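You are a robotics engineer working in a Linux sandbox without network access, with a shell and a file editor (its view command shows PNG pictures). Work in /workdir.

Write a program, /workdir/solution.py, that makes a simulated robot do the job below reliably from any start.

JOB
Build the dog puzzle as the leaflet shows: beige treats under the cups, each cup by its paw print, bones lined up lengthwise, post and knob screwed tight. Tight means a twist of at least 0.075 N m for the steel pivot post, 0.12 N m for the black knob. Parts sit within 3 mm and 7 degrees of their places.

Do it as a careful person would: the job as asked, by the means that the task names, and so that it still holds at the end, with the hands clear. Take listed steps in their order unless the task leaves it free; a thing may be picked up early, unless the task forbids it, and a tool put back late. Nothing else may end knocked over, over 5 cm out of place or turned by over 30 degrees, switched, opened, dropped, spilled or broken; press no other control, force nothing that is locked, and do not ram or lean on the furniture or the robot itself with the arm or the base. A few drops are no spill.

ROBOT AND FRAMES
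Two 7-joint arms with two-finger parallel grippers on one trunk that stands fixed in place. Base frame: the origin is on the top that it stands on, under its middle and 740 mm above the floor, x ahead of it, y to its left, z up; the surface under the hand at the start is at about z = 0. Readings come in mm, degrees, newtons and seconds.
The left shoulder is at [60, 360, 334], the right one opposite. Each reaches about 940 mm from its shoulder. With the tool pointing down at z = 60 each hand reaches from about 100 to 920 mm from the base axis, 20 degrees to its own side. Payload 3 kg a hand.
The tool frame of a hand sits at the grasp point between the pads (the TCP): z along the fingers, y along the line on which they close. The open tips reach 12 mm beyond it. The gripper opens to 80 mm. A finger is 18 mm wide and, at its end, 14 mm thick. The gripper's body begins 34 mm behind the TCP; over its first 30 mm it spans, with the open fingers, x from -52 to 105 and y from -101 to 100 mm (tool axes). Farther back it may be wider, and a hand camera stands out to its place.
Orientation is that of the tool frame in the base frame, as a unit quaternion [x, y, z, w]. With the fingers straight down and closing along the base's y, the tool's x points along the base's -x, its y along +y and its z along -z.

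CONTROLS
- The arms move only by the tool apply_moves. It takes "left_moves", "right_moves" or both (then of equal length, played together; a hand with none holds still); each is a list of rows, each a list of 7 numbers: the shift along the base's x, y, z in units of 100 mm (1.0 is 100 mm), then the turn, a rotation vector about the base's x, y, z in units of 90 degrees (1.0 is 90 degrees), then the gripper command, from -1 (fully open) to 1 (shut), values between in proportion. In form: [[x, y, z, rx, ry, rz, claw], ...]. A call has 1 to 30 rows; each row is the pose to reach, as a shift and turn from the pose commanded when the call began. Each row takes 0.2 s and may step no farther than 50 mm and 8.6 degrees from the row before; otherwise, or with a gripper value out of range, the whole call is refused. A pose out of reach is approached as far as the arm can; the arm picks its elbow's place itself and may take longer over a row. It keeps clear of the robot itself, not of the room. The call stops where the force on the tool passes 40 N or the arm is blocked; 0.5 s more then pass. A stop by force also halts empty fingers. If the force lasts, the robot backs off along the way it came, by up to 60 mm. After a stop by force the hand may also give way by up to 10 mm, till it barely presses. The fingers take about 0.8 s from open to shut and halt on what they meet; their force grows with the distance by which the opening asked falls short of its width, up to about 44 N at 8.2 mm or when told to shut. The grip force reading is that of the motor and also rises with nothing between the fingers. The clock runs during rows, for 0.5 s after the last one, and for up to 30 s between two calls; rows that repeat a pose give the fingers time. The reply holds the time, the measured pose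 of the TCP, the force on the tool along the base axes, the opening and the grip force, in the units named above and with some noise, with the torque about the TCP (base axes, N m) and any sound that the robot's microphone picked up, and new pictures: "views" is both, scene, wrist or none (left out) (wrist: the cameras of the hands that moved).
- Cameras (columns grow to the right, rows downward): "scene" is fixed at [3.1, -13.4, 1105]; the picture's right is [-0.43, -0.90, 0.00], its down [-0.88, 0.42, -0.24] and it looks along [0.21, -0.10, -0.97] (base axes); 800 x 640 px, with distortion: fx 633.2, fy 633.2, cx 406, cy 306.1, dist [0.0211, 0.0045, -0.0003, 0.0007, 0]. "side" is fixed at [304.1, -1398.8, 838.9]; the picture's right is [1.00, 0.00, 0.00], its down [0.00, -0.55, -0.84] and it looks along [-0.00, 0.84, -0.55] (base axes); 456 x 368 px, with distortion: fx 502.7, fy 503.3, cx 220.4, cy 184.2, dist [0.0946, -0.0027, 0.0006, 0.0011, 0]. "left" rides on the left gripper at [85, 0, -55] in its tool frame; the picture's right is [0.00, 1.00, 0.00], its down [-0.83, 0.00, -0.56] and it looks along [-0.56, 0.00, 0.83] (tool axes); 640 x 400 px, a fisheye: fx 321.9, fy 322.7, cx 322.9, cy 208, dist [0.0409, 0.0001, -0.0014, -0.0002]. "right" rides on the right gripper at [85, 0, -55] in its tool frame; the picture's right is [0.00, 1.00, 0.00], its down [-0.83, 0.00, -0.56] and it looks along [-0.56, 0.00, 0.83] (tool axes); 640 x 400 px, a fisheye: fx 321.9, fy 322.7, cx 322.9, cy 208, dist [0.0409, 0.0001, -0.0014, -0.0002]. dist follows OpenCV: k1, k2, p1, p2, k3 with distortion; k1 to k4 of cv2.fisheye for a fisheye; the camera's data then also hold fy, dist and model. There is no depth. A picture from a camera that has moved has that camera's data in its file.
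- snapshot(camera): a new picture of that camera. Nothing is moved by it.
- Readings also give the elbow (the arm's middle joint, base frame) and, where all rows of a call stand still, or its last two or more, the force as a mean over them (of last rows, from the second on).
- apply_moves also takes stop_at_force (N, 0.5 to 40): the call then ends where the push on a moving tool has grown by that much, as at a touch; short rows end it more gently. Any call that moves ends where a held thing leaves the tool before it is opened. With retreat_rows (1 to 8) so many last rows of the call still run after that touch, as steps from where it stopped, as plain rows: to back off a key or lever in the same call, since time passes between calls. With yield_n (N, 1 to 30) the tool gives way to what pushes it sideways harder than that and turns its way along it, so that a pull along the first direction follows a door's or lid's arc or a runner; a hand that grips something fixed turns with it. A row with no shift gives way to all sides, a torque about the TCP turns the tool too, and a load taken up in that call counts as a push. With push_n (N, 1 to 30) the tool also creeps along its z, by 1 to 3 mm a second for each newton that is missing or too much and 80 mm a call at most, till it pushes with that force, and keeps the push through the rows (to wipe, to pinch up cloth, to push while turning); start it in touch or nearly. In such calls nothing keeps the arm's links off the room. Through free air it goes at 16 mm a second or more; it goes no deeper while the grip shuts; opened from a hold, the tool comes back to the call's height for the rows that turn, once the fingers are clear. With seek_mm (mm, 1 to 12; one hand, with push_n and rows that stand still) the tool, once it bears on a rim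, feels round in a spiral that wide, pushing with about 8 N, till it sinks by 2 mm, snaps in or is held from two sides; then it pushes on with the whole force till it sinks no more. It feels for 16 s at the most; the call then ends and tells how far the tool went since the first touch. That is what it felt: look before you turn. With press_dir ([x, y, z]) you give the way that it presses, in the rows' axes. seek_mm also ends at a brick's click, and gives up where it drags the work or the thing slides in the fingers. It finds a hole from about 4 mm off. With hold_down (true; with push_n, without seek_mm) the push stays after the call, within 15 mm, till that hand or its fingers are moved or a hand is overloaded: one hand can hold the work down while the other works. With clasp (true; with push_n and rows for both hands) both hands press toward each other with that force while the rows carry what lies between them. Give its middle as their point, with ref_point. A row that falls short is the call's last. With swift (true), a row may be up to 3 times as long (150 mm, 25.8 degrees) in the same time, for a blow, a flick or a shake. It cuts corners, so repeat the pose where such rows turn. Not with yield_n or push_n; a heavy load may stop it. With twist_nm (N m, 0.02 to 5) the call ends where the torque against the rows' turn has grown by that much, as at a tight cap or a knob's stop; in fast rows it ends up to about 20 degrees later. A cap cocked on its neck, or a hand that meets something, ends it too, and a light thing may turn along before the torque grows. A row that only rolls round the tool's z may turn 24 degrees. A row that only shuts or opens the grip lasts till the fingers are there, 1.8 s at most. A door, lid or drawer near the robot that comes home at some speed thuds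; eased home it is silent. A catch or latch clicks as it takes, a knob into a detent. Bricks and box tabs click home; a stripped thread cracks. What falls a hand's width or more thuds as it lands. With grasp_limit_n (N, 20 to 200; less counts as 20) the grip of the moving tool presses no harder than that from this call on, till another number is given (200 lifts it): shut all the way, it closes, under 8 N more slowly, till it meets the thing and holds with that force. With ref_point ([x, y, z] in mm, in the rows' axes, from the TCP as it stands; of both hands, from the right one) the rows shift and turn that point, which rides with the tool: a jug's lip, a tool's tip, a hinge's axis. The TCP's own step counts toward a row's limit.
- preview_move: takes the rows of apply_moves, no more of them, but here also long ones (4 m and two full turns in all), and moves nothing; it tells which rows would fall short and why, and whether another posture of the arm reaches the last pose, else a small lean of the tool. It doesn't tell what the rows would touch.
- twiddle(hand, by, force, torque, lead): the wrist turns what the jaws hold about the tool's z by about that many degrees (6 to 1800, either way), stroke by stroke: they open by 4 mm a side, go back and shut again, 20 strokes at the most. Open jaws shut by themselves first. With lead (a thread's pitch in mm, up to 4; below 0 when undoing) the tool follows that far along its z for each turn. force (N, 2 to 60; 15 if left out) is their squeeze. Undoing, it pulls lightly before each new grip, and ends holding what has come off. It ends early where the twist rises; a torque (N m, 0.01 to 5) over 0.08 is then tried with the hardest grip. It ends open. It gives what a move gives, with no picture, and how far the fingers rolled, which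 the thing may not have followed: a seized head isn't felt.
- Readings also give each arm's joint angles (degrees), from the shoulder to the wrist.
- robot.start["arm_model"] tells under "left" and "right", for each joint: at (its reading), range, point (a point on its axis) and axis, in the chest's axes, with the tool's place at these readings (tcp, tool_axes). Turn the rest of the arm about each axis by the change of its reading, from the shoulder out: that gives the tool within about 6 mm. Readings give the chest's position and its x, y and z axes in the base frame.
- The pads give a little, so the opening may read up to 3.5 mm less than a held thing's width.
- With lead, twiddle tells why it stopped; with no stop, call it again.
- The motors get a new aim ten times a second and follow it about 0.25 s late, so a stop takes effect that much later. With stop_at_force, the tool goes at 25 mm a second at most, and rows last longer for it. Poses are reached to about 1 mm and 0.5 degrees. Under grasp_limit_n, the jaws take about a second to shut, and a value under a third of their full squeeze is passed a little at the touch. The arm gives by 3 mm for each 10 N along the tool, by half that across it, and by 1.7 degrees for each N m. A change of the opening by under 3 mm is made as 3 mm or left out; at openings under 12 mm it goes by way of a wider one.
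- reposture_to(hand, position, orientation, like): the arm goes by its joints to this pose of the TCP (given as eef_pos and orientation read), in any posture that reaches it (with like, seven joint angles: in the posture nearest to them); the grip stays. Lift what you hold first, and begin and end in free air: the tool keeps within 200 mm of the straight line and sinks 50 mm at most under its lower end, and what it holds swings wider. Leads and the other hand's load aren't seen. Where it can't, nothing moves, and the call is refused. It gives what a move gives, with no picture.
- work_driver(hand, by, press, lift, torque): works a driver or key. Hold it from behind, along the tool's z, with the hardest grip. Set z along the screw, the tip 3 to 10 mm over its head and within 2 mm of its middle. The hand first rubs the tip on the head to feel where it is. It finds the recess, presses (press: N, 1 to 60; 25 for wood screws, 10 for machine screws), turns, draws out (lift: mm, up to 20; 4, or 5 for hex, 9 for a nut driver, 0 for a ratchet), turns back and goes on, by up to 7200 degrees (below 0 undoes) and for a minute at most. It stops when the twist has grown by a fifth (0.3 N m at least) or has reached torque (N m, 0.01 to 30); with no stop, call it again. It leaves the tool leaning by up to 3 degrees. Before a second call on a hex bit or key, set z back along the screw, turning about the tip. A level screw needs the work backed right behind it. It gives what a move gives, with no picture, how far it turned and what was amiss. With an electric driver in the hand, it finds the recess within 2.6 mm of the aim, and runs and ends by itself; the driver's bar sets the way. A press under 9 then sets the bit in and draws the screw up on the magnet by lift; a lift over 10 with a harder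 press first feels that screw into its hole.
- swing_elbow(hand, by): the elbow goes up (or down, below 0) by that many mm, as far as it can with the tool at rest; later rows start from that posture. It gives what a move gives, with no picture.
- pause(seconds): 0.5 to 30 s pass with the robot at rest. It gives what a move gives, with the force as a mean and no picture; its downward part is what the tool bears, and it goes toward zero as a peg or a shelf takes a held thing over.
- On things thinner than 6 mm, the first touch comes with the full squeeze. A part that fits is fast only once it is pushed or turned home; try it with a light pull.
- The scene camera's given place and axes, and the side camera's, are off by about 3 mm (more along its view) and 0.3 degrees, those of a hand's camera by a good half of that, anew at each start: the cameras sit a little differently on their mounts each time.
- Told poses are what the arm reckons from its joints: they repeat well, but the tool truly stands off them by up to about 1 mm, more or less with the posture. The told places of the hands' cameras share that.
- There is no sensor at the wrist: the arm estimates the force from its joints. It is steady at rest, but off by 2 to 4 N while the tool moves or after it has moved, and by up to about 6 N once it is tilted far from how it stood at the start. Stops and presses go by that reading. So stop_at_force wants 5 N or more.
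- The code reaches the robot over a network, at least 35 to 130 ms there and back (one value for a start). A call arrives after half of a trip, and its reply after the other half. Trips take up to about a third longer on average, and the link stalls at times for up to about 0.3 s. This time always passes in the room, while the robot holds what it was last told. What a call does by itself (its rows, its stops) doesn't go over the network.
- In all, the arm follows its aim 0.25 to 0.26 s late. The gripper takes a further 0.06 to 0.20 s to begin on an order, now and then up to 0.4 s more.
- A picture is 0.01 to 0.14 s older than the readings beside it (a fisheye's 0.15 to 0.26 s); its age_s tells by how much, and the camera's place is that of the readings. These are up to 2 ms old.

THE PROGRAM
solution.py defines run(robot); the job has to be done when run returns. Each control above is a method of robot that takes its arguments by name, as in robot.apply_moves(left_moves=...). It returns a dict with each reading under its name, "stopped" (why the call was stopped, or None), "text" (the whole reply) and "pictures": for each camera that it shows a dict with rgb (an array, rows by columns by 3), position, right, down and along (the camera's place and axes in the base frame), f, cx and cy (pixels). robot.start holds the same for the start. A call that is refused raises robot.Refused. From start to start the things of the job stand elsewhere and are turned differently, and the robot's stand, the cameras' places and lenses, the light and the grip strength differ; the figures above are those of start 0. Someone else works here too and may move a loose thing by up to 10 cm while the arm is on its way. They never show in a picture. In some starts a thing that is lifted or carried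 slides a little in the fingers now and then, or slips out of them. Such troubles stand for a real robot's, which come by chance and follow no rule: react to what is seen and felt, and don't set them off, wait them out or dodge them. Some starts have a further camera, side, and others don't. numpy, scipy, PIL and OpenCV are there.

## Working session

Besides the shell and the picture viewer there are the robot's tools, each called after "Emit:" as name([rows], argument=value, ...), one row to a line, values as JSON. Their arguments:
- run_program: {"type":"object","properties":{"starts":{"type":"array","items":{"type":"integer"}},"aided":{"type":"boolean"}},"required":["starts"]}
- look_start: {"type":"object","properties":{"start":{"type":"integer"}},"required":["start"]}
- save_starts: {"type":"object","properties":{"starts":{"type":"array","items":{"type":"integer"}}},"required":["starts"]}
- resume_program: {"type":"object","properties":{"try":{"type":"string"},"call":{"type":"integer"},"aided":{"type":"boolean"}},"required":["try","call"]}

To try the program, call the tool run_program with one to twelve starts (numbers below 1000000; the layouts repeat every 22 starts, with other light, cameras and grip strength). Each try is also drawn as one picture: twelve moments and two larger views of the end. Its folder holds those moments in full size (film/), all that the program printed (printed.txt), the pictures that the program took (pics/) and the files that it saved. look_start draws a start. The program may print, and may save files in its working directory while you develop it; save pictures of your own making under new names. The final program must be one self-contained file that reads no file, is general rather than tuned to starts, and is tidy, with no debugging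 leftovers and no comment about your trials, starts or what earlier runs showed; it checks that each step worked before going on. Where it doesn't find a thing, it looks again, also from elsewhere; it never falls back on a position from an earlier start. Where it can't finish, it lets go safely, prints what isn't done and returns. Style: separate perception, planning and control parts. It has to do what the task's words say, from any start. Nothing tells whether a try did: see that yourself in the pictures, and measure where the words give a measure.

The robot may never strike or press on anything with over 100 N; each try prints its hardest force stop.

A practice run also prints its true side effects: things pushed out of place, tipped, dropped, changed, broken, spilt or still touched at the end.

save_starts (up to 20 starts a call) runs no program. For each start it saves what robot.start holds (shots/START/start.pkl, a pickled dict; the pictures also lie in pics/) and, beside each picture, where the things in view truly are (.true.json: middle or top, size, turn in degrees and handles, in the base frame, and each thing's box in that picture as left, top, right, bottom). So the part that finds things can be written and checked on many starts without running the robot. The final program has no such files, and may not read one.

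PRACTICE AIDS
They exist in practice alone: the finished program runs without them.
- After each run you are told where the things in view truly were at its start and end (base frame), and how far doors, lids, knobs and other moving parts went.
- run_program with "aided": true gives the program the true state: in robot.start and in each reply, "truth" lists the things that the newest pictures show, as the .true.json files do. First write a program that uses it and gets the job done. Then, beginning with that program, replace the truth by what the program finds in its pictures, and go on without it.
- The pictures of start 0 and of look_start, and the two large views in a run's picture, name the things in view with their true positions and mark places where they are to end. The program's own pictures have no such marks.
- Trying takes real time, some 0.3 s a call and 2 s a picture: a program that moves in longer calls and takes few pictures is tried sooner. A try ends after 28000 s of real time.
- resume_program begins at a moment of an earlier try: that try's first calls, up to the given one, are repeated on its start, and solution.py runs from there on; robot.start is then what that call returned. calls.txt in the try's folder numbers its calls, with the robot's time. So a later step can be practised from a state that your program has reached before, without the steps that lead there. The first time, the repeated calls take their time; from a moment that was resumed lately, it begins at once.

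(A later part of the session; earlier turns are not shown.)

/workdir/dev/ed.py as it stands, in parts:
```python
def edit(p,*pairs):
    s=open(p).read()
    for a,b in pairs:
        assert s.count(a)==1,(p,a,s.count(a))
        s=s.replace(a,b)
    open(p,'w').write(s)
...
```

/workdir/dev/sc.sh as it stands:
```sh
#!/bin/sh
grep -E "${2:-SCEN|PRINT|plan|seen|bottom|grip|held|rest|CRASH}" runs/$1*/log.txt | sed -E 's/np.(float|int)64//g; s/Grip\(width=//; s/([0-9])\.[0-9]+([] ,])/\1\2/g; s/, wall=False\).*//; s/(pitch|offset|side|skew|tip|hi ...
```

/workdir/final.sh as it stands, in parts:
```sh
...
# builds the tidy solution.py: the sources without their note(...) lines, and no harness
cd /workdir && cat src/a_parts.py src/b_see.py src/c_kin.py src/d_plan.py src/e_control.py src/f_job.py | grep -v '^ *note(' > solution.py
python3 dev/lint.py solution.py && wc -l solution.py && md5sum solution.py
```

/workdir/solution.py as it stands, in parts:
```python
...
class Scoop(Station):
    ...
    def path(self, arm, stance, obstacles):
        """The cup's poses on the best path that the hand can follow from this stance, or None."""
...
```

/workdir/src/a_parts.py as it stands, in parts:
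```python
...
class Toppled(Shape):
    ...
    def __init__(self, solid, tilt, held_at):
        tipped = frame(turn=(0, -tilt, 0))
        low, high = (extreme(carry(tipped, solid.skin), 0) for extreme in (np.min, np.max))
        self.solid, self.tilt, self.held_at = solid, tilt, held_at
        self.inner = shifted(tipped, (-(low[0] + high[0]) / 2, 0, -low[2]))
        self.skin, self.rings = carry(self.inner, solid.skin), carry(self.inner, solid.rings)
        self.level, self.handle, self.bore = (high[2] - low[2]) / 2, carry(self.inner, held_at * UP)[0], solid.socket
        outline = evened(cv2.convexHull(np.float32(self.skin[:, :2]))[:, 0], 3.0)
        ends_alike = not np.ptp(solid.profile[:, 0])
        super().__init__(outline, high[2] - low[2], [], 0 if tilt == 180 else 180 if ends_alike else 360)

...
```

```bash
cd /workdir; for s in 470 483; do echo == $s; grep "SCEN\|plan\|PRINT\|now\|seen" runs/099_start$s/log.txt | sed -E 's/Grip\(width=[0-9.]+, pitch=(-?[0-9]+).*tip=(-?[0-9.]+).*/p\1 tip\2/' | cut -c1-90 | awk '{printf "%s | ", $0} /SCEN|now/ {print ""}' | cut -c1-520; done
```

```text
== 470
#20 t44 SCEN collar | 
#20 t44 plan collar [404.2 1.0 0.0] right 0.58 -135.00 p0 tip0.0 | #22 t62 seen [403.0 2.2 0.0] 0.69 1.69 False | #36 t85 now [(14, [420.0, 3.0, 0.0], 0, 0.62)] | 
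#36 t85 plan collar [420.5 3.4 0.0] right 35.90 180.00 p29 tip-74 | #38 t90 seen [420.2 2.9 0.0] 0.84 0.53 False | #53 t120 now [(24, [415.0, 4.0, 0.0], 136, 0.59)] | 
#53 t120 plan collar [415.1 4.2 0.0] right 34.14 136.03 p16 tip-66 | #55 t129 seen [415.3 3.3 0.0] 0.56 0.95 False | #68 t153 plan collar [420.1 5.1 0.0] left 3.29 30.00 p0 tip0.0 | #72 t164 seen [420.3 6.9 0.0] 0.69 1.82 False | #84 t186 SCEN spacer | 
#84 t186 plan spacer [561.4 -125.8 0.0] left 0.95 -15.00 p0 tip0.0 | #86 t194 seen [560.4 -125.5 0.0] 0.86 1.00 False | #100 t218 now [(14, [495.0, -23.0, 0.0], 0, 0.76)] | 
#100 t218 plan spacer [495.3 -22.6 0.0] left 35.85 -45.00 p29 tip-74 | #102 t225 seen [495.2 -22.6 0.0] 0.78 0.16 False | #119 t258 now [(32, [499.0, -20.0, 0.0], 56, 0.8)] | 
#119 t258 plan spacer [499.1 -19.9 0.0] left 35.35 55.58 p-45 tip71 | #121 t266 seen [498.8 -19.6 0.0] 0.65 0.44 False | #136 t292 plan spacer [492.5 -21.5 0.0] left 0.88 -75.00 p0 tip0.0 | #138 t300 seen [493.1 -22.2 0.0] 0.75 0.88 False | #150 t322 SCEN collar | 
#150 t322 plan collar [420.7 5.1 0.0] left 0.19 -75.00 p0 tip0.0 | #152 t330 seen [420.7 5.3 0.0] 0.66 0.21 False | #166 t359 now [(14, [418.0, 3.0, 0.0], 0, 0.61)] | 
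#166 t359 plan collar [418.2 2.7 0.0] left 36.35 -150.00 p29 tip-74 | #168 t367 seen [418.0 2.1 0.0] 0.80 0.61 False | #183 t399 now [(24, [420.0, -2.0, 0.0], 61, 0.58)] | 
#183 t399 plan collar [419.9 -2.3 0.0] left 34.04 -118.79 p16 tip-66 | #185 t408 seen [420.1 -1.7 0.0] 0.53 0.59 False | #198 t435 plan collar [419.8 1.4 0.0] left 0.91 -30.00 p0 tip0.0 | #201 t442 seen [419.3 1.9 0.0] 0.67 0.73 False | #213 t464 SCEN spacer | 
#213 t464 plan spacer [493.7 -22.1 0.0] left 0.19 -15.00 p0 tip0.0 | #215 t472 seen [493.4 -21.8 0.0] 0.88 0.42 False | #219 t482    stopped: stopped in row 3 (left hand): the held thing left the tool; the comm | #219 t482 PRINT the part slipped out of the fingers | #221 t485 plan spacer [475.8 -25.9 0.0] left 0.71 30.00 p0 tip0.0 | #223 t495 seen [475.7 -25.7 0.0] 0.88 0.20 False | #235 t517 SCEN brown treat | 
== 483
#20 t44 SCEN collar | 
#20 t44 plan collar [513.6 -233.6 0.0] right 0.77 180.00 p0 tip0.0 | #22 t63 seen [513.5 -233.4 0.0] 0.69 0.17 False | #36 t87 now [(14, [496.0, -36.0, 0.0], 0, 0.62)] | 
#36 t87 plan collar [496.0 -35.8 0.0] right 36.08 165.00 p29 tip-74 | #38 t92 seen [495.5 -35.5 0.0] 0.81 0.62 False | #53 t122 now [(24, [498.0, -31.0, 0.0], 93, 0.55)] | 
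#53 t122 plan collar [498.3 -30.9 0.0] right 34.05 92.59 p16 tip-66 | #55 t131 seen [498.8 -31.1 0.0] 0.68 0.61 False | #68 t155 plan collar [495.3 -35.2 0.0] left 3.17 -105.00 p0 tip0.0 | #72 t167 seen [496.7 -35.1 0.0] 0.70 1.39 False | #84 t188 SCEN spacer | 
#84 t188 plan spacer [453.8 -108.1 0.0] left 1.06 -30.00 p0 tip0.0 | #86 t196 seen [454.2 -107.6 0.0] 0.77 0.56 False | #100 t223 now [(14, [470.0, -110.0, 0.0], 0, 0.77)] | 
#100 t223 plan spacer [470.0 -109.9 0.0] left 52.07 -135.00 p29 tip-74 | #102 t232 seen [469.8 -110.8 0.0] 0.55 0.93 False | #117 t267 now [(32, [473.0, -104.0, 0.0], 30, 0.64)] | 
#117 t267 plan spacer [473.1 -104.0 0.0] left 45.85 30.00 p-31 tip57 | #119 t276 seen [472.7 -103.6 0.0] 0.75 0.59 False | #131 t302 plan spacer [470.6 -111.2 0.0] left 0.68 -135.00 p0 tip0.0 | #133 t311 seen [470.8 -110.4 0.0] 0.59 0.79 False | #145 t334 SCEN collar | 
#145 t334 plan collar [497.3 -36.3 0.0] left 0.28 -105.00 p0 tip0.0 | #147 t343 seen [497.0 -36.1 0.0] 0.73 0.35 False | #161 t372 now [(14, [495.0, -36.0, 0.0], 0, 0.64)] | 
#161 t372 plan collar [495.1 -35.5 0.0] left 36.55 -45.00 p29 tip-74 | #163 t380 seen [495.4 -36.1 0.0] 0.79 0.58 False | #180 t415 now [(24, [499.0, -33.0, 0.0], 78, 0.52)] | 
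#180 t415 plan collar [499.2 -33.2 0.0] left 36.05 -102.44 p16 tip-66 | #182 t427 seen [500.8 -32.6 0.0] 0.48 1.73 False | #195 t456 plan collar [495.2 -35.1 0.0] left 1.53 -90.00 p0 tip0.0 | #198 t466 seen [495.5 -34.2 0.0] 0.61 0.86 False | #210 t488 SCEN spacer | 
#210 t488 plan spacer [470.9 -111.5 0.0] left 0.44 -60.00 p0 tip0.0 | #212 t498 seen [471.3 -110.8 0.0] 0.78 0.73 False | #226 t528 now [(14, [470.0, -112.0, 0.0], 0, 0.69)] | 
#226 t528 plan spacer [469.8 -111.8 0.0] left 50.60 -135.00 p29 tip-74 | #228 t538 seen [469.7 -112.3 0.0] 0.53 0.56 False | #243 t573 now [(32, [475.0, -109.0, 0.0], 29, 0.64)] | 
#243 t573 plan spacer [475.4 -108.9 0.0] left 45.85 29.30 p-31 tip57 | #245 t581 seen [474.9 -108.8 0.0] 0.74 0.52 False | #257 t608 plan spacer [471.0 -105.3 0.0] left 0.69 -135.00 p0 tip0.0 | #259 t615 seen [471.8 -104.9 0.0] 0.63 0.92 False | #271 t637 SCEN brown treat | 
```

```bash
cd /workdir && cp -r src tmp/src_v24 && sed -n '1,/^def align(/p' src/b_see.py; sed -n '/^def measure_base/,/^class World/p' src/b_see.py
```

```text
# =============================================================================
# Perception
# =============================================================================

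TABLE_CHROMA = np.array([-0.13, -0.22])     # of the blue table in white light
GREY_CHROMA = np.array([0.05, 0.06])        # of the white, grey and black parts
TABLE_AREA = np.array([(-40.0, -800.0), (740.0, 800.0)])
OPPONENT = np.array([[1 / 3, 1 / 3, 1 / 3], [0.707, -0.707, 0], [0.408, 0.408, -0.816]], np.float32).T
NO_MOUNT_ERROR = np.zeros(6)
FAR = 3000.0


def sample(image, pixels):
    """The image's values at these (column, row) places; 0 outside it."""
    flat = np.asarray(pixels, np.float32).reshape(-1, 2)
    rows = -(-len(flat) // 1024)
    grid = np.resize(flat, (max(rows, 1), 1024, 2))
    values = cv2.remap(image, grid, None, cv2.INTER_LINEAR)
    return values.reshape(-1, *image.shape[2:])[:len(flat)].reshape(*np.shape(pixels)[:-1], *image.shape[2:])


def within(values, limits, softness):
    """1 inside the limits, falling softly to 0 outside them."""
    return np.clip(np.minimum(values - limits[0], limits[1] - values) / softness + 0.5, 0, 1)


def vividness(level):
    """The share of its saturation that a colour with this pixel level keeps in a picture."""
    return np.maximum(1 - (level / 265) ** 2, 0.33)


class Colours:
    """A picture's hue and saturation, its brightness over that of the table near by, and how like the table each pixel is."""

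    def __init__(self, logs, cast, clear):
        vivid = vividness(np.exp(logs[..., 0]))
        chroma = (logs[..., 1:] - cast.astype(np.float32)) / vivid[..., None]
        self.hue = np.degrees(np.arctan2(chroma[..., 1], chroma[..., 0])) % 360
        self.saturation, self.off_grey = length(chroma), length(chroma - GREY_CHROMA)
        self.table = within(length(chroma - TABLE_CHROMA) * np.sqrt(vivid), (-1, 0.14), 0.06).astype(np.float32) * clear
        self.light = self.over_table(logs[..., 0] - np.log(vivid) / 2)
        warmth = self.over_table(logs[..., 2])
        self.bleached = within(vivid, (-1, 0.5), 0.15) * within(self.light, (0.05, 9), 0.1) * within(warmth, (0.035, 0.5), 0.03)

    def over_table(self, image):
        small = cv2.resize(np.dstack([self.table * image, self.table]), None, fx=0.25, fy=0.25, interpolation=cv2.INTER_AREA)
        sums = (cv2.GaussianBlur(small, (0, 0), 6) + 0.02 * cv2.GaussianBlur(small, (0, 0), 25)
                + 1e-4 * small.mean((0, 1)) + 1e-8 * np.float32([image.mean() - 0.3, 1]))
        return image - cv2.resize(sums[..., 0] / sums[..., 1], image.shape[::-1])

    def likeness(self, tint):
        """For each pixel, how well it agrees with a tint, from 0 to 1."""
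        like = within(self.saturation if tint.hue else self.off_grey, tint.saturation, 0.08) * within(self.light, tint.light, 0.25)
        like = like * within(self.hue, tint.hue, 8) if tint.hue else like
        return (np.maximum(like, self.bleached) * (1 - self.table) if tint.pale else like).astype(np.float32)


class View:
    """One picture: its lens, its colours, and how far each pixel sees before a known thing is in the way."""

    def __init__(self, picture, mount=NO_MOUNT_ERROR, cast=None):
        self.told = np.eye(4)
        self.told[:3, :3] = Rotation.from_matrix(
            np.array([picture["right"], picture["down"], picture["along"]]).T).as_matrix()
        self.told[:3, 3] = picture["position"]
        self.remount(mount)
        self.focal = np.array([picture["f"], picture.get("fy", picture["f"])])
        self.middle = np.array([picture["cx"], picture["cy"]])
        self.bend = np.asarray(picture.get("dist", np.zeros(5)), float)
        self.fisheye = picture.get("model") == "fisheye"
        rgb = np.asarray(picture["rgb"], np.float32)
        self.sharp = cv2.GaussianBlur(rgb, (0, 0), 0.7) @ OPPONENT
        self.logs = np.log(cv2.GaussianBlur(rgb, (0, 0), 1.0) + 6) @ OPPONENT
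        self.grain = np.median(self.contrast(self.sharp[::4, 2:], self.sharp[::4, :-2]))
        self.clear = np.zeros(rgb.shape[:2], np.float32)
        self.clear[3:-3, 3:-3] = FAR
        self.cast = cast
        self._colours = None

    def remount(self, mount):
        """Correct the camera's told place by a shift and a turn in its own axes."""
        self.mount = np.array(mount, float)
        self.pose = self.told @ frame(mount[:3], mount[3:])
        self.eye = origin(self.pose)

    def project(self, points):
        local = (points - self.eye) @ self.pose[:3, :3]
        radial = length(local[..., :2]) + 1e-9
        if self.fisheye:
            angle = np.arctan2(radial, local[..., 2])
            spread = angle * np.polyval([*self.bend[::-1], 1], angle ** 2)
        else:
            slope = radial / np.maximum(local[..., 2], 1)
            spread = slope * np.polyval([self.bend[1], self.bend[0], 1], np.minimum(slope ** 2, 2))
        return local[..., :2] * (spread / radial)[..., None] * self.focal + self.middle

    def scale(self, points):
        """Pixels to a millimetre at these points."""
        return self.focal[0] / length(points - self.eye)

    def screen(self, outline, distance):
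        mask = cv2.fillConvexPoly(np.zeros(self.clear.shape, np.uint8), cv2.convexHull(np.rint(outline).astype(np.int32)), 1)
        np.minimum(self.clear, distance, out=self.clear, where=mask > 0)

    def cover(self, points):
        """Rule out what lies behind the solid that these points span."""
        ahead = points[(points - self.eye) @ self.pose[:3, 2] > 1]
        if len(ahead) > 2:
            self.screen(self.project(ahead), length(ahead - self.eye).min() - 15)

    def cover_balls(self, middles, radii):
        for middle, radius in zip(middles, radii):
            if (middle - self.eye) @ self.pose[:3, 2] > radius:
                self.screen(circle(1.1 * radius * self.scale(middle) + 2, 16, self.project(middle)),
                            length(middle - self.eye) - radius)

    def without(self, solids):
        """This view with what lies behind these solids ruled out."""
        view = copy.copy(self)
        view.clear = self.clear.copy()
        for points in solids:
            view.cover(points)
        return view

    def shows(self, points):
        return sample(self.clear, np.rint(self.project(points))) > length(points - self.eye)

    @staticmethod
    def contrast(one, other):
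        level = (one[..., 0] + other[..., 0]) / 2
        return length((one - other) * (1, 1.3, 1.3)) / ((level + 20) * vividness(level))

    def find_cast(self):
        """The camera's colour cast, told from the table in the shade, which fills most of a view from high up."""
        spots = lifted(lattice(np.arange(150, 500, 8), np.arange(-400, 400, 8)), 0)
        logs = sample(self.logs, self.project(spots[self.shows(spots)]))
        logs = logs[logs[:, 0] < np.percentile(logs[:, 0], 70)]
        casts = logs[:, 1:] - TABLE_CHROMA * vividness(np.exp(logs[:, :1]))
        return np.median(casts[casts[:, 1] < np.percentile(casts[:, 1], 70)], 0)

    @property
    def colours(self):
        if self._colours is None:
            self._colours = Colours(self.logs, self.cast, self.clear == FAR)
        return self._colours

    def plan(self, image, area, z, cell):
        """The image laid out on a level plane (x down the rows), and where that plane is in sight."""
        xs, ys = (np.arange(low, high, cell) for low, high in area.T)
        points = lifted(lattice(xs, ys), z).reshape(len(xs), len(ys), 3)
        seen = self.shows(points)
        return sample(image.astype(np.float32), self.project(points)) * seen, seen

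    def find_edges(self, lines, reach):
        """Look across each line element for the nearest strong edge: its pixel, normal, offset and strength."""
        pixels = self.project(lines[:, :3])
        normals = unit(self.project(lines[:, :3] + 0.1 * lines[:, 3:]) - pixels)[:, ::-1] * (1, -1)
        span = np.ceil(np.clip(reach * np.median(self.scale(lines[:, :3])), 2, 24))
        steps = np.arange(-span - 1.5, span + 1.6, 0.5)
        strip = sample(self.sharp, pixels[:, None] + steps[:, None] * normals[:, None])
        slope, steps = self.contrast(strip[:, 4:], strip[:, :-4]), steps[2:-2]
        peaks = (slope[:, 1:-1] >= slope[:, :-2]) & (slope[:, 1:-1] >= slope[:, 2:])
        merit = slope[:, 1:-1] * peaks * np.exp(-0.5 * (steps[1:-1] / span) ** 2)
        best = merit.argmax(1) + 1
        before, peak, after = (slope[np.arange(len(lines)), best + k] for k in (-1, 0, 1))
        offsets = steps[best] + np.clip(0.25 * (before - after) / np.minimum(before - 2 * peak + after, -1e-9), -1, 1)
        return pixels + offsets[:, None] * normals, normals, offsets, merit.max(1) / max(self.grain, 0.012)

    def visible_edges(self, shape, pose):
        """The edges of a shape that this view can show, in the shape's own axes, and their share of all."""
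        lines = shape.edges(carry(inverse(pose), self.eye))
        shown = self.shows(carry(pose, lines[:, :3]))
        return lines[shown], shown.mean()


@dataclass
class Fit:
    pose: np.ndarray
    support: float      # the share of the edges in view that the picture bears out
    shown: float        # the share of the edges that is in view


def align(views, shape, guess, slack, reaches=(3, 2, 1, 1), mount_slack=NO_MOUNT_ERROR):
def measure_base(view, shape, pose, reach):
    """Where the board, or a bone on it, is now.  It may have been turned, or pushed by up to the reach."""
    def fit_from(guess):
        return align([view], shape, guess, (3, 3, 1, 0.2, 0.2, 1.5), (5, 3, 2, 1, 1))

    fit = fit_from(pose)
    others = map(fit_from, trace(view, shape, pose, reach)) if fit.support < 0.65 and fit.shown else []
    return max([fit, *others], key=lambda other: other.support * (other is fit or other.shown > 0.25) + 0.08 * (other is fit))


def measure_seated(view, kind, pose):
    """Where a part is that should lie in its seat at this pose."""
    shape = {TREAT: TREAT_TOP, POST.shape: POST_SHAFT}.get(kind.shape, kind.shape)
    return measure_base(view, shape, pose, 6) if shape.period else align([view], shape, pose, (2, 2, 2, 0, 0, 0))


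def lies_at(view, kind, pose):
    """Whether the edges and the colour in a view show a part of this kind in a seat.  Beige is also the colour of an empty well."""
    fit = measure_seated(view, kind, pose)
    like = sample(view.colours.likeness(kind.tint), view.project(carry(fit.pose, lifted(kind.shape.face, kind.shape.level))))
    return fit.support * like.mean() > (0.5 if kind is BEIGE else 0.2) and apart(fit.pose, pose) < 5


def calibrate(views, board):
    """Solve for a hand camera's mounting error from views of the board at several turns of the wrist."""
    slack, mount_slack = (5, 5, 0.3, 0.3, 0.3, 3), (2, 2, 3, 0.3, 0.3, 0.3)
    pose = align(views, BARE_BOARD, board, slack, (8, 5, 3), mount_slack).pose
    pose = max((pose, pose @ upright((0, 0, 0), 180)), key=lambda pose: check_fit(views, PRINTED_BOARD, pose).support)
    return align(views, PRINTED_BOARD, pose, slack, (2, 1, 1), mount_slack)


def read_paws(views, board):
    """The cups in the order of the wells, as the colours of the paw prints beside the wells tell."""
    gaps = np.zeros((len(PAWS), len(CUPS)))
    for view, (k, paw) in itertools.product(views, enumerate(PAWS)):
        pad = carry(board, lifted(circle(2.5, 8, paw + PAW_PAD), BOARD_TOP))
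        if view.shows(pad).all():
            hue = np.median(sample(view.colours.hue, view.project(pad)))
            gaps[k] += [abs(wrapped(hue - np.mean(cup.tint.hue))) for cup in CUPS]
    order = min(itertools.permutations(range(len(CUPS))), key=lambda order: gaps[range(len(PAWS)), order].sum())
    return [CUPS[k] for k in order]


def find_surroundings(views, board):
    """The table's extent, and points on the leaflet, which leans back from where the table is lost from sight."""
    cell, area = 5.0, np.array([(150.0, -1000.0), (900.0, 1000.0)])
    xs, ys = (np.arange(low, high, cell) for low, high in area.T)
    table, seen = np.max([view.plan(view.colours.table, area, 0, cell) for view in views], 0)
    bare = cv2.morphologyEx((table > 0.5).astype(np.uint8), cv2.MORPH_OPEN, np.ones((4, 4)))
    far_edge = xs[bare.sum(1) * cell > 200].max(initial=700)
    bare[(seen == 0) & (xs > 450)[:, None]] = 1
    corners = (carry(board, lifted(BARE_BOARD.outline, 0))[:, :2] - area[0]) / cell
    cv2.fillConvexPoly(bare, np.rint(corners[:, ::-1]).astype(np.int32), 1)
    bare = cv2.morphologyEx(bare, cv2.MORPH_CLOSE, np.ones((21, 21))) > 0
    across = np.flatnonzero(bare[xs < 450].mean(0) > 0.5)
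    bare[xs < 450] = True
    foot = np.array([(xs[np.argmin(bare[:, k])] - cell, ys[k]) for k in across[3:-3:2] if not bare[xs < 680, k].all()])
    lean = np.tan(np.radians(28))
    leaflet = [lifted(foot.reshape(-1, 2) + (z * lean, 0), z) for z in np.arange(0, 275, 15)]
    return np.array([(-FAR, ys[across[0]]), (far_edge, ys[across[-1]])]), np.vstack(leaflet)


class World:
```

```bash
cd /workdir && cat src/c_kin.py; ./final.sh
```

```text
# =============================================================================
# Planning
# =============================================================================


def tool_poses(places, yaws, pitches):
    """Tool poses, in bulk.  At pitch 0 the fingers point down; above 0 the hand leans to its camera's side."""
    places = np.atleast_2d(places)
    angles = np.stack(np.broadcast_arrays(yaws, 180 - np.asarray(pitches), places[:, 0])[:2], 1)
    poses = np.tile(np.eye(4), (len(angles), 1, 1))
    poses[:, :3, :3] = Rotation.from_euler("ZY", angles, degrees=True).as_matrix()
    poses[:, :3, 3] = places
    return poses


def tool_pose(place, yaw=0.0, pitch=0.0):
    return tool_poses(place, yaw, pitch)[0]


def heading(tools):
    return np.degrees(np.arctan2(-tools[..., 0, 1], tools[..., 1, 1]))


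def pitch_of(tool):
    return np.degrees(np.arctan2(-tool[2, 0], -tool[2, 2]))


def tip_drop(pitch):
    """How far the finger tips reach below the TCP."""
    return 12 * np.cos(np.radians(pitch)) + 9 * abs(np.sin(np.radians(pitch)))


def body_drop(pitch):
    """How far the box on the hand's back, or its camera, reaches below the TCP."""
    return max(x * np.sin(np.radians(pitch)) + z * np.cos(np.radians(pitch)) for x, z in ((-52, -49), (105, -43)))


def hand_boxes(opening):
    """The hand as boxes in tool axes, each (low, high); y counts to both sides.  The first two are the fingers."""
    half = opening / 2
    return np.array([[(-10, half, -10), (10, half + 14, 12)],
                     [(-11, half, -38), (11, half + 27, -10)],
                     [(-23, -70, -105), (23, 70, -37)],         # the body
                     [(-19, -102, -105), (19, 102, -37)],
                     [(-52, -21, -110), (-20, 21, -49)],        # the box on its back
                     [(65, -22, -90), (105, 22, -43)],          # the camera
                     [(20, -12, -110), (70, 12, -80)],          # its bracket
                     [(-48, -48, -200), (48, 48, -105)]], float)


def corners(box):
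    return lattice(*box.T)


def box_gaps(points, boxes):
    """How far points in tool axes lie outside each of these boxes of the hand; below 0 inside."""
    boxes, points = boxes.astype(np.float32), points.astype(np.float32)
    points[:, 1] = abs(points[:, 1])
    beyond = abs(points[:, None] - boxes.mean(1)) - (boxes[:, 1] - boxes[:, 0]) / 2
    return length(np.maximum(beyond, 0)) + np.minimum(beyond.max(-1), 0)


def stand_balls(shoulders):
    """The camera pole, which leans back, and the arms' bases as balls: their middles and radii."""
    pole = [(-0.2 * max(z - 60, 0), 0, z, 52 if z < 50 else 26) for z in range(10, 900, 30)]
    bracket = [(x, 0, 90, 24) for x in (-45, 20, 45)]
    bases = [(x, y, z, 72 if z < 150 else 60) for x, y, _ in shoulders for z in range(30, 280, 40)]
    balls = np.array(pole + bracket + bases, float)
    return balls[:, :3], balls[:, 3]


BASE_RADIUS, OVERHANG = 94.0, 102.0     # the radii of an arm's base at its foot and above it
BASE_PLATE = np.array([(x, side * y, z) for side in (1, -1) for x, y, z in (
    (45, 60, 15), (10, 99, 0), (10, 99, 15), (-130, 82, 0), (-130, 82, 15), (-155, 45, 0), (-130, 45, 110), (0, 50, 140))])
POLE_BRACKET = lattice(np.linspace(-70, 71, 9), np.linspace(-26, 26, 4), (75, 90, 105))


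def robot_stand(shoulders):
    """Points round the robot's fixed parts, with the margin that the robot itself keeps from its arms' bases."""
    solids = [lifted(circle(52), z) for z in (0, 22, 45)]
    solids += [lifted(circle(28, 16, (-0.2 * (z - 60), 0)), z) for z in range(60, 500, 20)]
    solids.append(POLE_BRACKET)
    for x, y, _ in shoulders:
        solids += [lifted(circle(np.interp(z, (25, 40, 145, 170), (BASE_RADIUS, OVERHANG, OVERHANG, 80)), 72, (x, y)), z)
                   for z in range(0, 280, 10)]
        solids.append(lattice(np.arange(-154, -20, 14.5), (-104, 104), (0, 20, 40, 60)) + (x, y, 0))
    return np.vstack(solids)


ELBOW_UP = (0, 10, 0, 120, 0, 50, 0)
CRAMPED = np.array([(0, 31, 35, 120, -17, 50, 0), (0, 52, 70, 120, -35, 50, 0),         # the elbow swung aside
                    (0, 75, 67, 162, -90, 110, 0),                                      # and folded
                    (0, 25, 20, 158, 140, -10, 0), (0, 25, -20, 158, 140, -10, 0)])     # the wrist turned over
BRANCHES = np.vstack([ELBOW_UP, CRAMPED, CRAMPED * (1, 1, -1, 1, -1, 1, 1)])


class Kinematics:
    """One arm's joints, from the robot's own model.  All methods take many postures at once."""

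    UPPER_ARM, LOWER_ARM = slice(0, 8), slice(8, 22)     # among the balls

    def __init__(self, start, side):
        model = start["arm_model"][side]
        chest = frame(start["chest position"])
        chest[:3, :3] = np.array(start["chest axes"]).T
        self.at = np.array(model["at"], float)
        self.low, self.high = np.array(model["range"], float).T
        self.points = carry(chest, model["point"])
        self.axes = unit(np.array(model["axis"]) @ chest[:3, :3].T)
        self.tool = frame(start[side + "_eef_pos"], Rotation.from_quat(start[side + "_orientation"]).as_rotvec(degrees=True))
        self.shoulder = self.points[0]
        self.cross = np.cross(np.eye(3)[None], self.axes[:, None])

    def chain(self, joints):
        """The tool's poses, and the points and axes of the joints."""
        angles = np.radians(joints - self.at)[..., None, None]
        turns = np.eye(3) + np.sin(angles) * self.cross + (1 - np.cos(angles)) * (self.cross @ self.cross)
        turn, shift = np.tile(np.eye(3), (len(joints), 1, 1)), np.zeros((len(joints), 3))
        points, axes = np.zeros((2, len(joints), 7, 3))
        for k in range(7):
            points[:, k], axes[:, k] = turn @ self.points[k] + shift, turn @ self.axes[k]
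            turn = turn @ turns[:, k]
            shift = points[:, k] - turn @ self.points[k]
        links = np.tile(np.eye(4), (len(joints), 1, 1))
        links[:, :3, :3], links[:, :3, 3] = turn, shift
        return links @ self.tool, points, axes

    def errors(self, joints, goals):
        """What the tool lacks of its goals (in m and rad), and how the joints act on that."""
        tools, points, axes = self.chain(joints)
        turn = Rotation.from_matrix(goals[:, :3, :3] @ tools[:, :3, :3].transpose(0, 2, 1)).as_rotvec()
        slopes = np.concatenate([np.cross(axes, origin(tools)[:, None] - points) / 1000, axes], 2)
        return np.c_[(origin(goals) - origin(tools)) / 1000, turn], slopes.transpose(0, 2, 1)

    def solve(self, goals, like=ELBOW_UP):
        """The postures that reach these poses with the elbow and the wrist lying as in the given ones."""
        def bearing(points):
            return np.degrees(np.arctan2(*(points - self.shoulder)[:, 1::-1].T))

        joints = np.zeros((len(goals), 7)) + like
        wrists = origin(goals) - 200 * goals[:, :3, 2]
        joints[:, 0] = wrapped(bearing(wrists) - bearing(self.chain(joints)[1][:, 6])) * self.axes[0, 2]
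        tools, _, axes = self.chain(joints)
        joints[:, 6] += wrapped(heading(goals) - heading(tools)) * np.sign(axes[:, 6, 2])
        joints = self.follow(joints, goals, 16, held=[2])
        middle = (self.low[6] + self.high[6]) / 2
        joints[:, 6] = middle + wrapped(joints[:, 6] - middle)
        return joints

    def follow(self, joints, goals, rounds=8, held=()):
        """The postures that reach the goals from these with the least motion, as the robot's rows do."""
        for _ in range(rounds):
            error, slopes = self.errors(joints, goals)
            slopes[:, :, held] = 0
            back = slopes.transpose(0, 2, 1)
            step = np.degrees(back @ np.linalg.solve(slopes @ back + 1e-5 * np.eye(6), error[..., None]))[..., 0]
            joints = joints + step / np.maximum(abs(step).max(1, keepdims=True) / 25, 1)
        return joints

    def leeway(self, joints, goals):
        """Degrees to the nearest joint limit or singular posture; -inf where the posture misses its goal."""
        low = np.maximum(self.low, [-180, -180, -180, 34, -180, -180, -360])      # the elbow is straight at 27
        high = self.high - abs(joints[..., 2:3]) / 12 * np.eye(7)[3]              # swung aside, it folds less far
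        room = np.minimum(np.minimum(joints - low, high - joints).min(-1), length(joints[..., [1, 5]]) / 1.5)
        return np.where(length(self.errors(joints, goals)[0]) < 2e-3, room, -np.inf)

    def balls(self, joints):
        """The middles of balls that enclose the arm and its hand, for each posture, and the balls' radii."""
        tools, points, axes = self.chain(np.atleast_2d(joints))
        shoulder, upper, elbow, wrist, flange = (points[:, k] for k in (0, 2, 3, 4, 6))
        across, along, tcp = tools[:, :3, 1], tools[:, :3, 2], origin(tools)
        bulge = -np.sign(self.shoulder[1]) * axes[:, 5]
        forearm = wrist - 380 * axes[:, 4] * np.sign(((wrist - elbow) * axes[:, 4]).sum(1, keepdims=True))
        links = [(shoulder - 75 * axes[:, 1], shoulder + 75 * axes[:, 1], 3, 59),
                 (shoulder + (upper - shoulder) / 4, upper, 5, 62),
                 (elbow - 56 * axes[:, 3], elbow + 56 * axes[:, 3], 3, 60),
                 (forearm, wrist, 6, 62),
                 (0.6 * wrist + 0.4 * forearm + 60 * bulge, wrist + 80 * bulge, 3, 50),
                 (flange - 140 * along, flange - 20 * along, 3, 56),
                 (tcp - 70 * along - 68 * across, tcp - 70 * along + 68 * across, 4, 40),
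                 (tcp - 64 * along + 85 * tools[:, :3, 0], tcp - 20 * along, 2, 36)]
        middles = np.concatenate([np.linspace(a, b, count, axis=1) for a, b, count, _ in links], 1)
        return middles, np.concatenate([[radius] * count for _, _, count, radius in links])
unused top: []
unused in Toppled ['tilt']
unused local raked {'target'}
undefined top paw
undefined top toe
undefined top cup
undefined top kind
undefined top tilt
undefined top side
undefined top x
undefined top y
undefined top z
long lines: 0 max 139
suspect words: []
2403 solution.py
ce48002b9b53fcb08c04dbb4762153fb  solution.py
```

```bash
cd /workdir && grep -n "\.tilt" src/*.py; python3 - <<'EOF'
import sys,re; sys.path.insert(0,'dev')
from ed import edit
import glob
if sum(open(f).read().count('.tilt') for f in glob.glob('src/*.py'))==1:
    edit('src/a_parts.py',('self.solid, self.tilt, self.held_at = solid, tilt, held_at','self.solid, self.held_at = solid, held_at'))
EOF
./final.sh | tail -4; python3 -c "import solution; print('ok')"; grep -n "note\|open(\|pickle\|truth" solution.py; cp solution.py tmp/final_v24.py; rm -rf tmp/src_v24; cp -r src tmp/src_v24
```

```text
src/a_parts.py:203:        self.solid, self.tilt, self.held_at = solid, tilt, held_at
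long lines: 0 max 139
suspect words: []
2403 solution.py
979539d37d66027ba2732e5532a011ff  solution.py
ok
2326:        """Report a setback, and note whether it has cost the load."""
```

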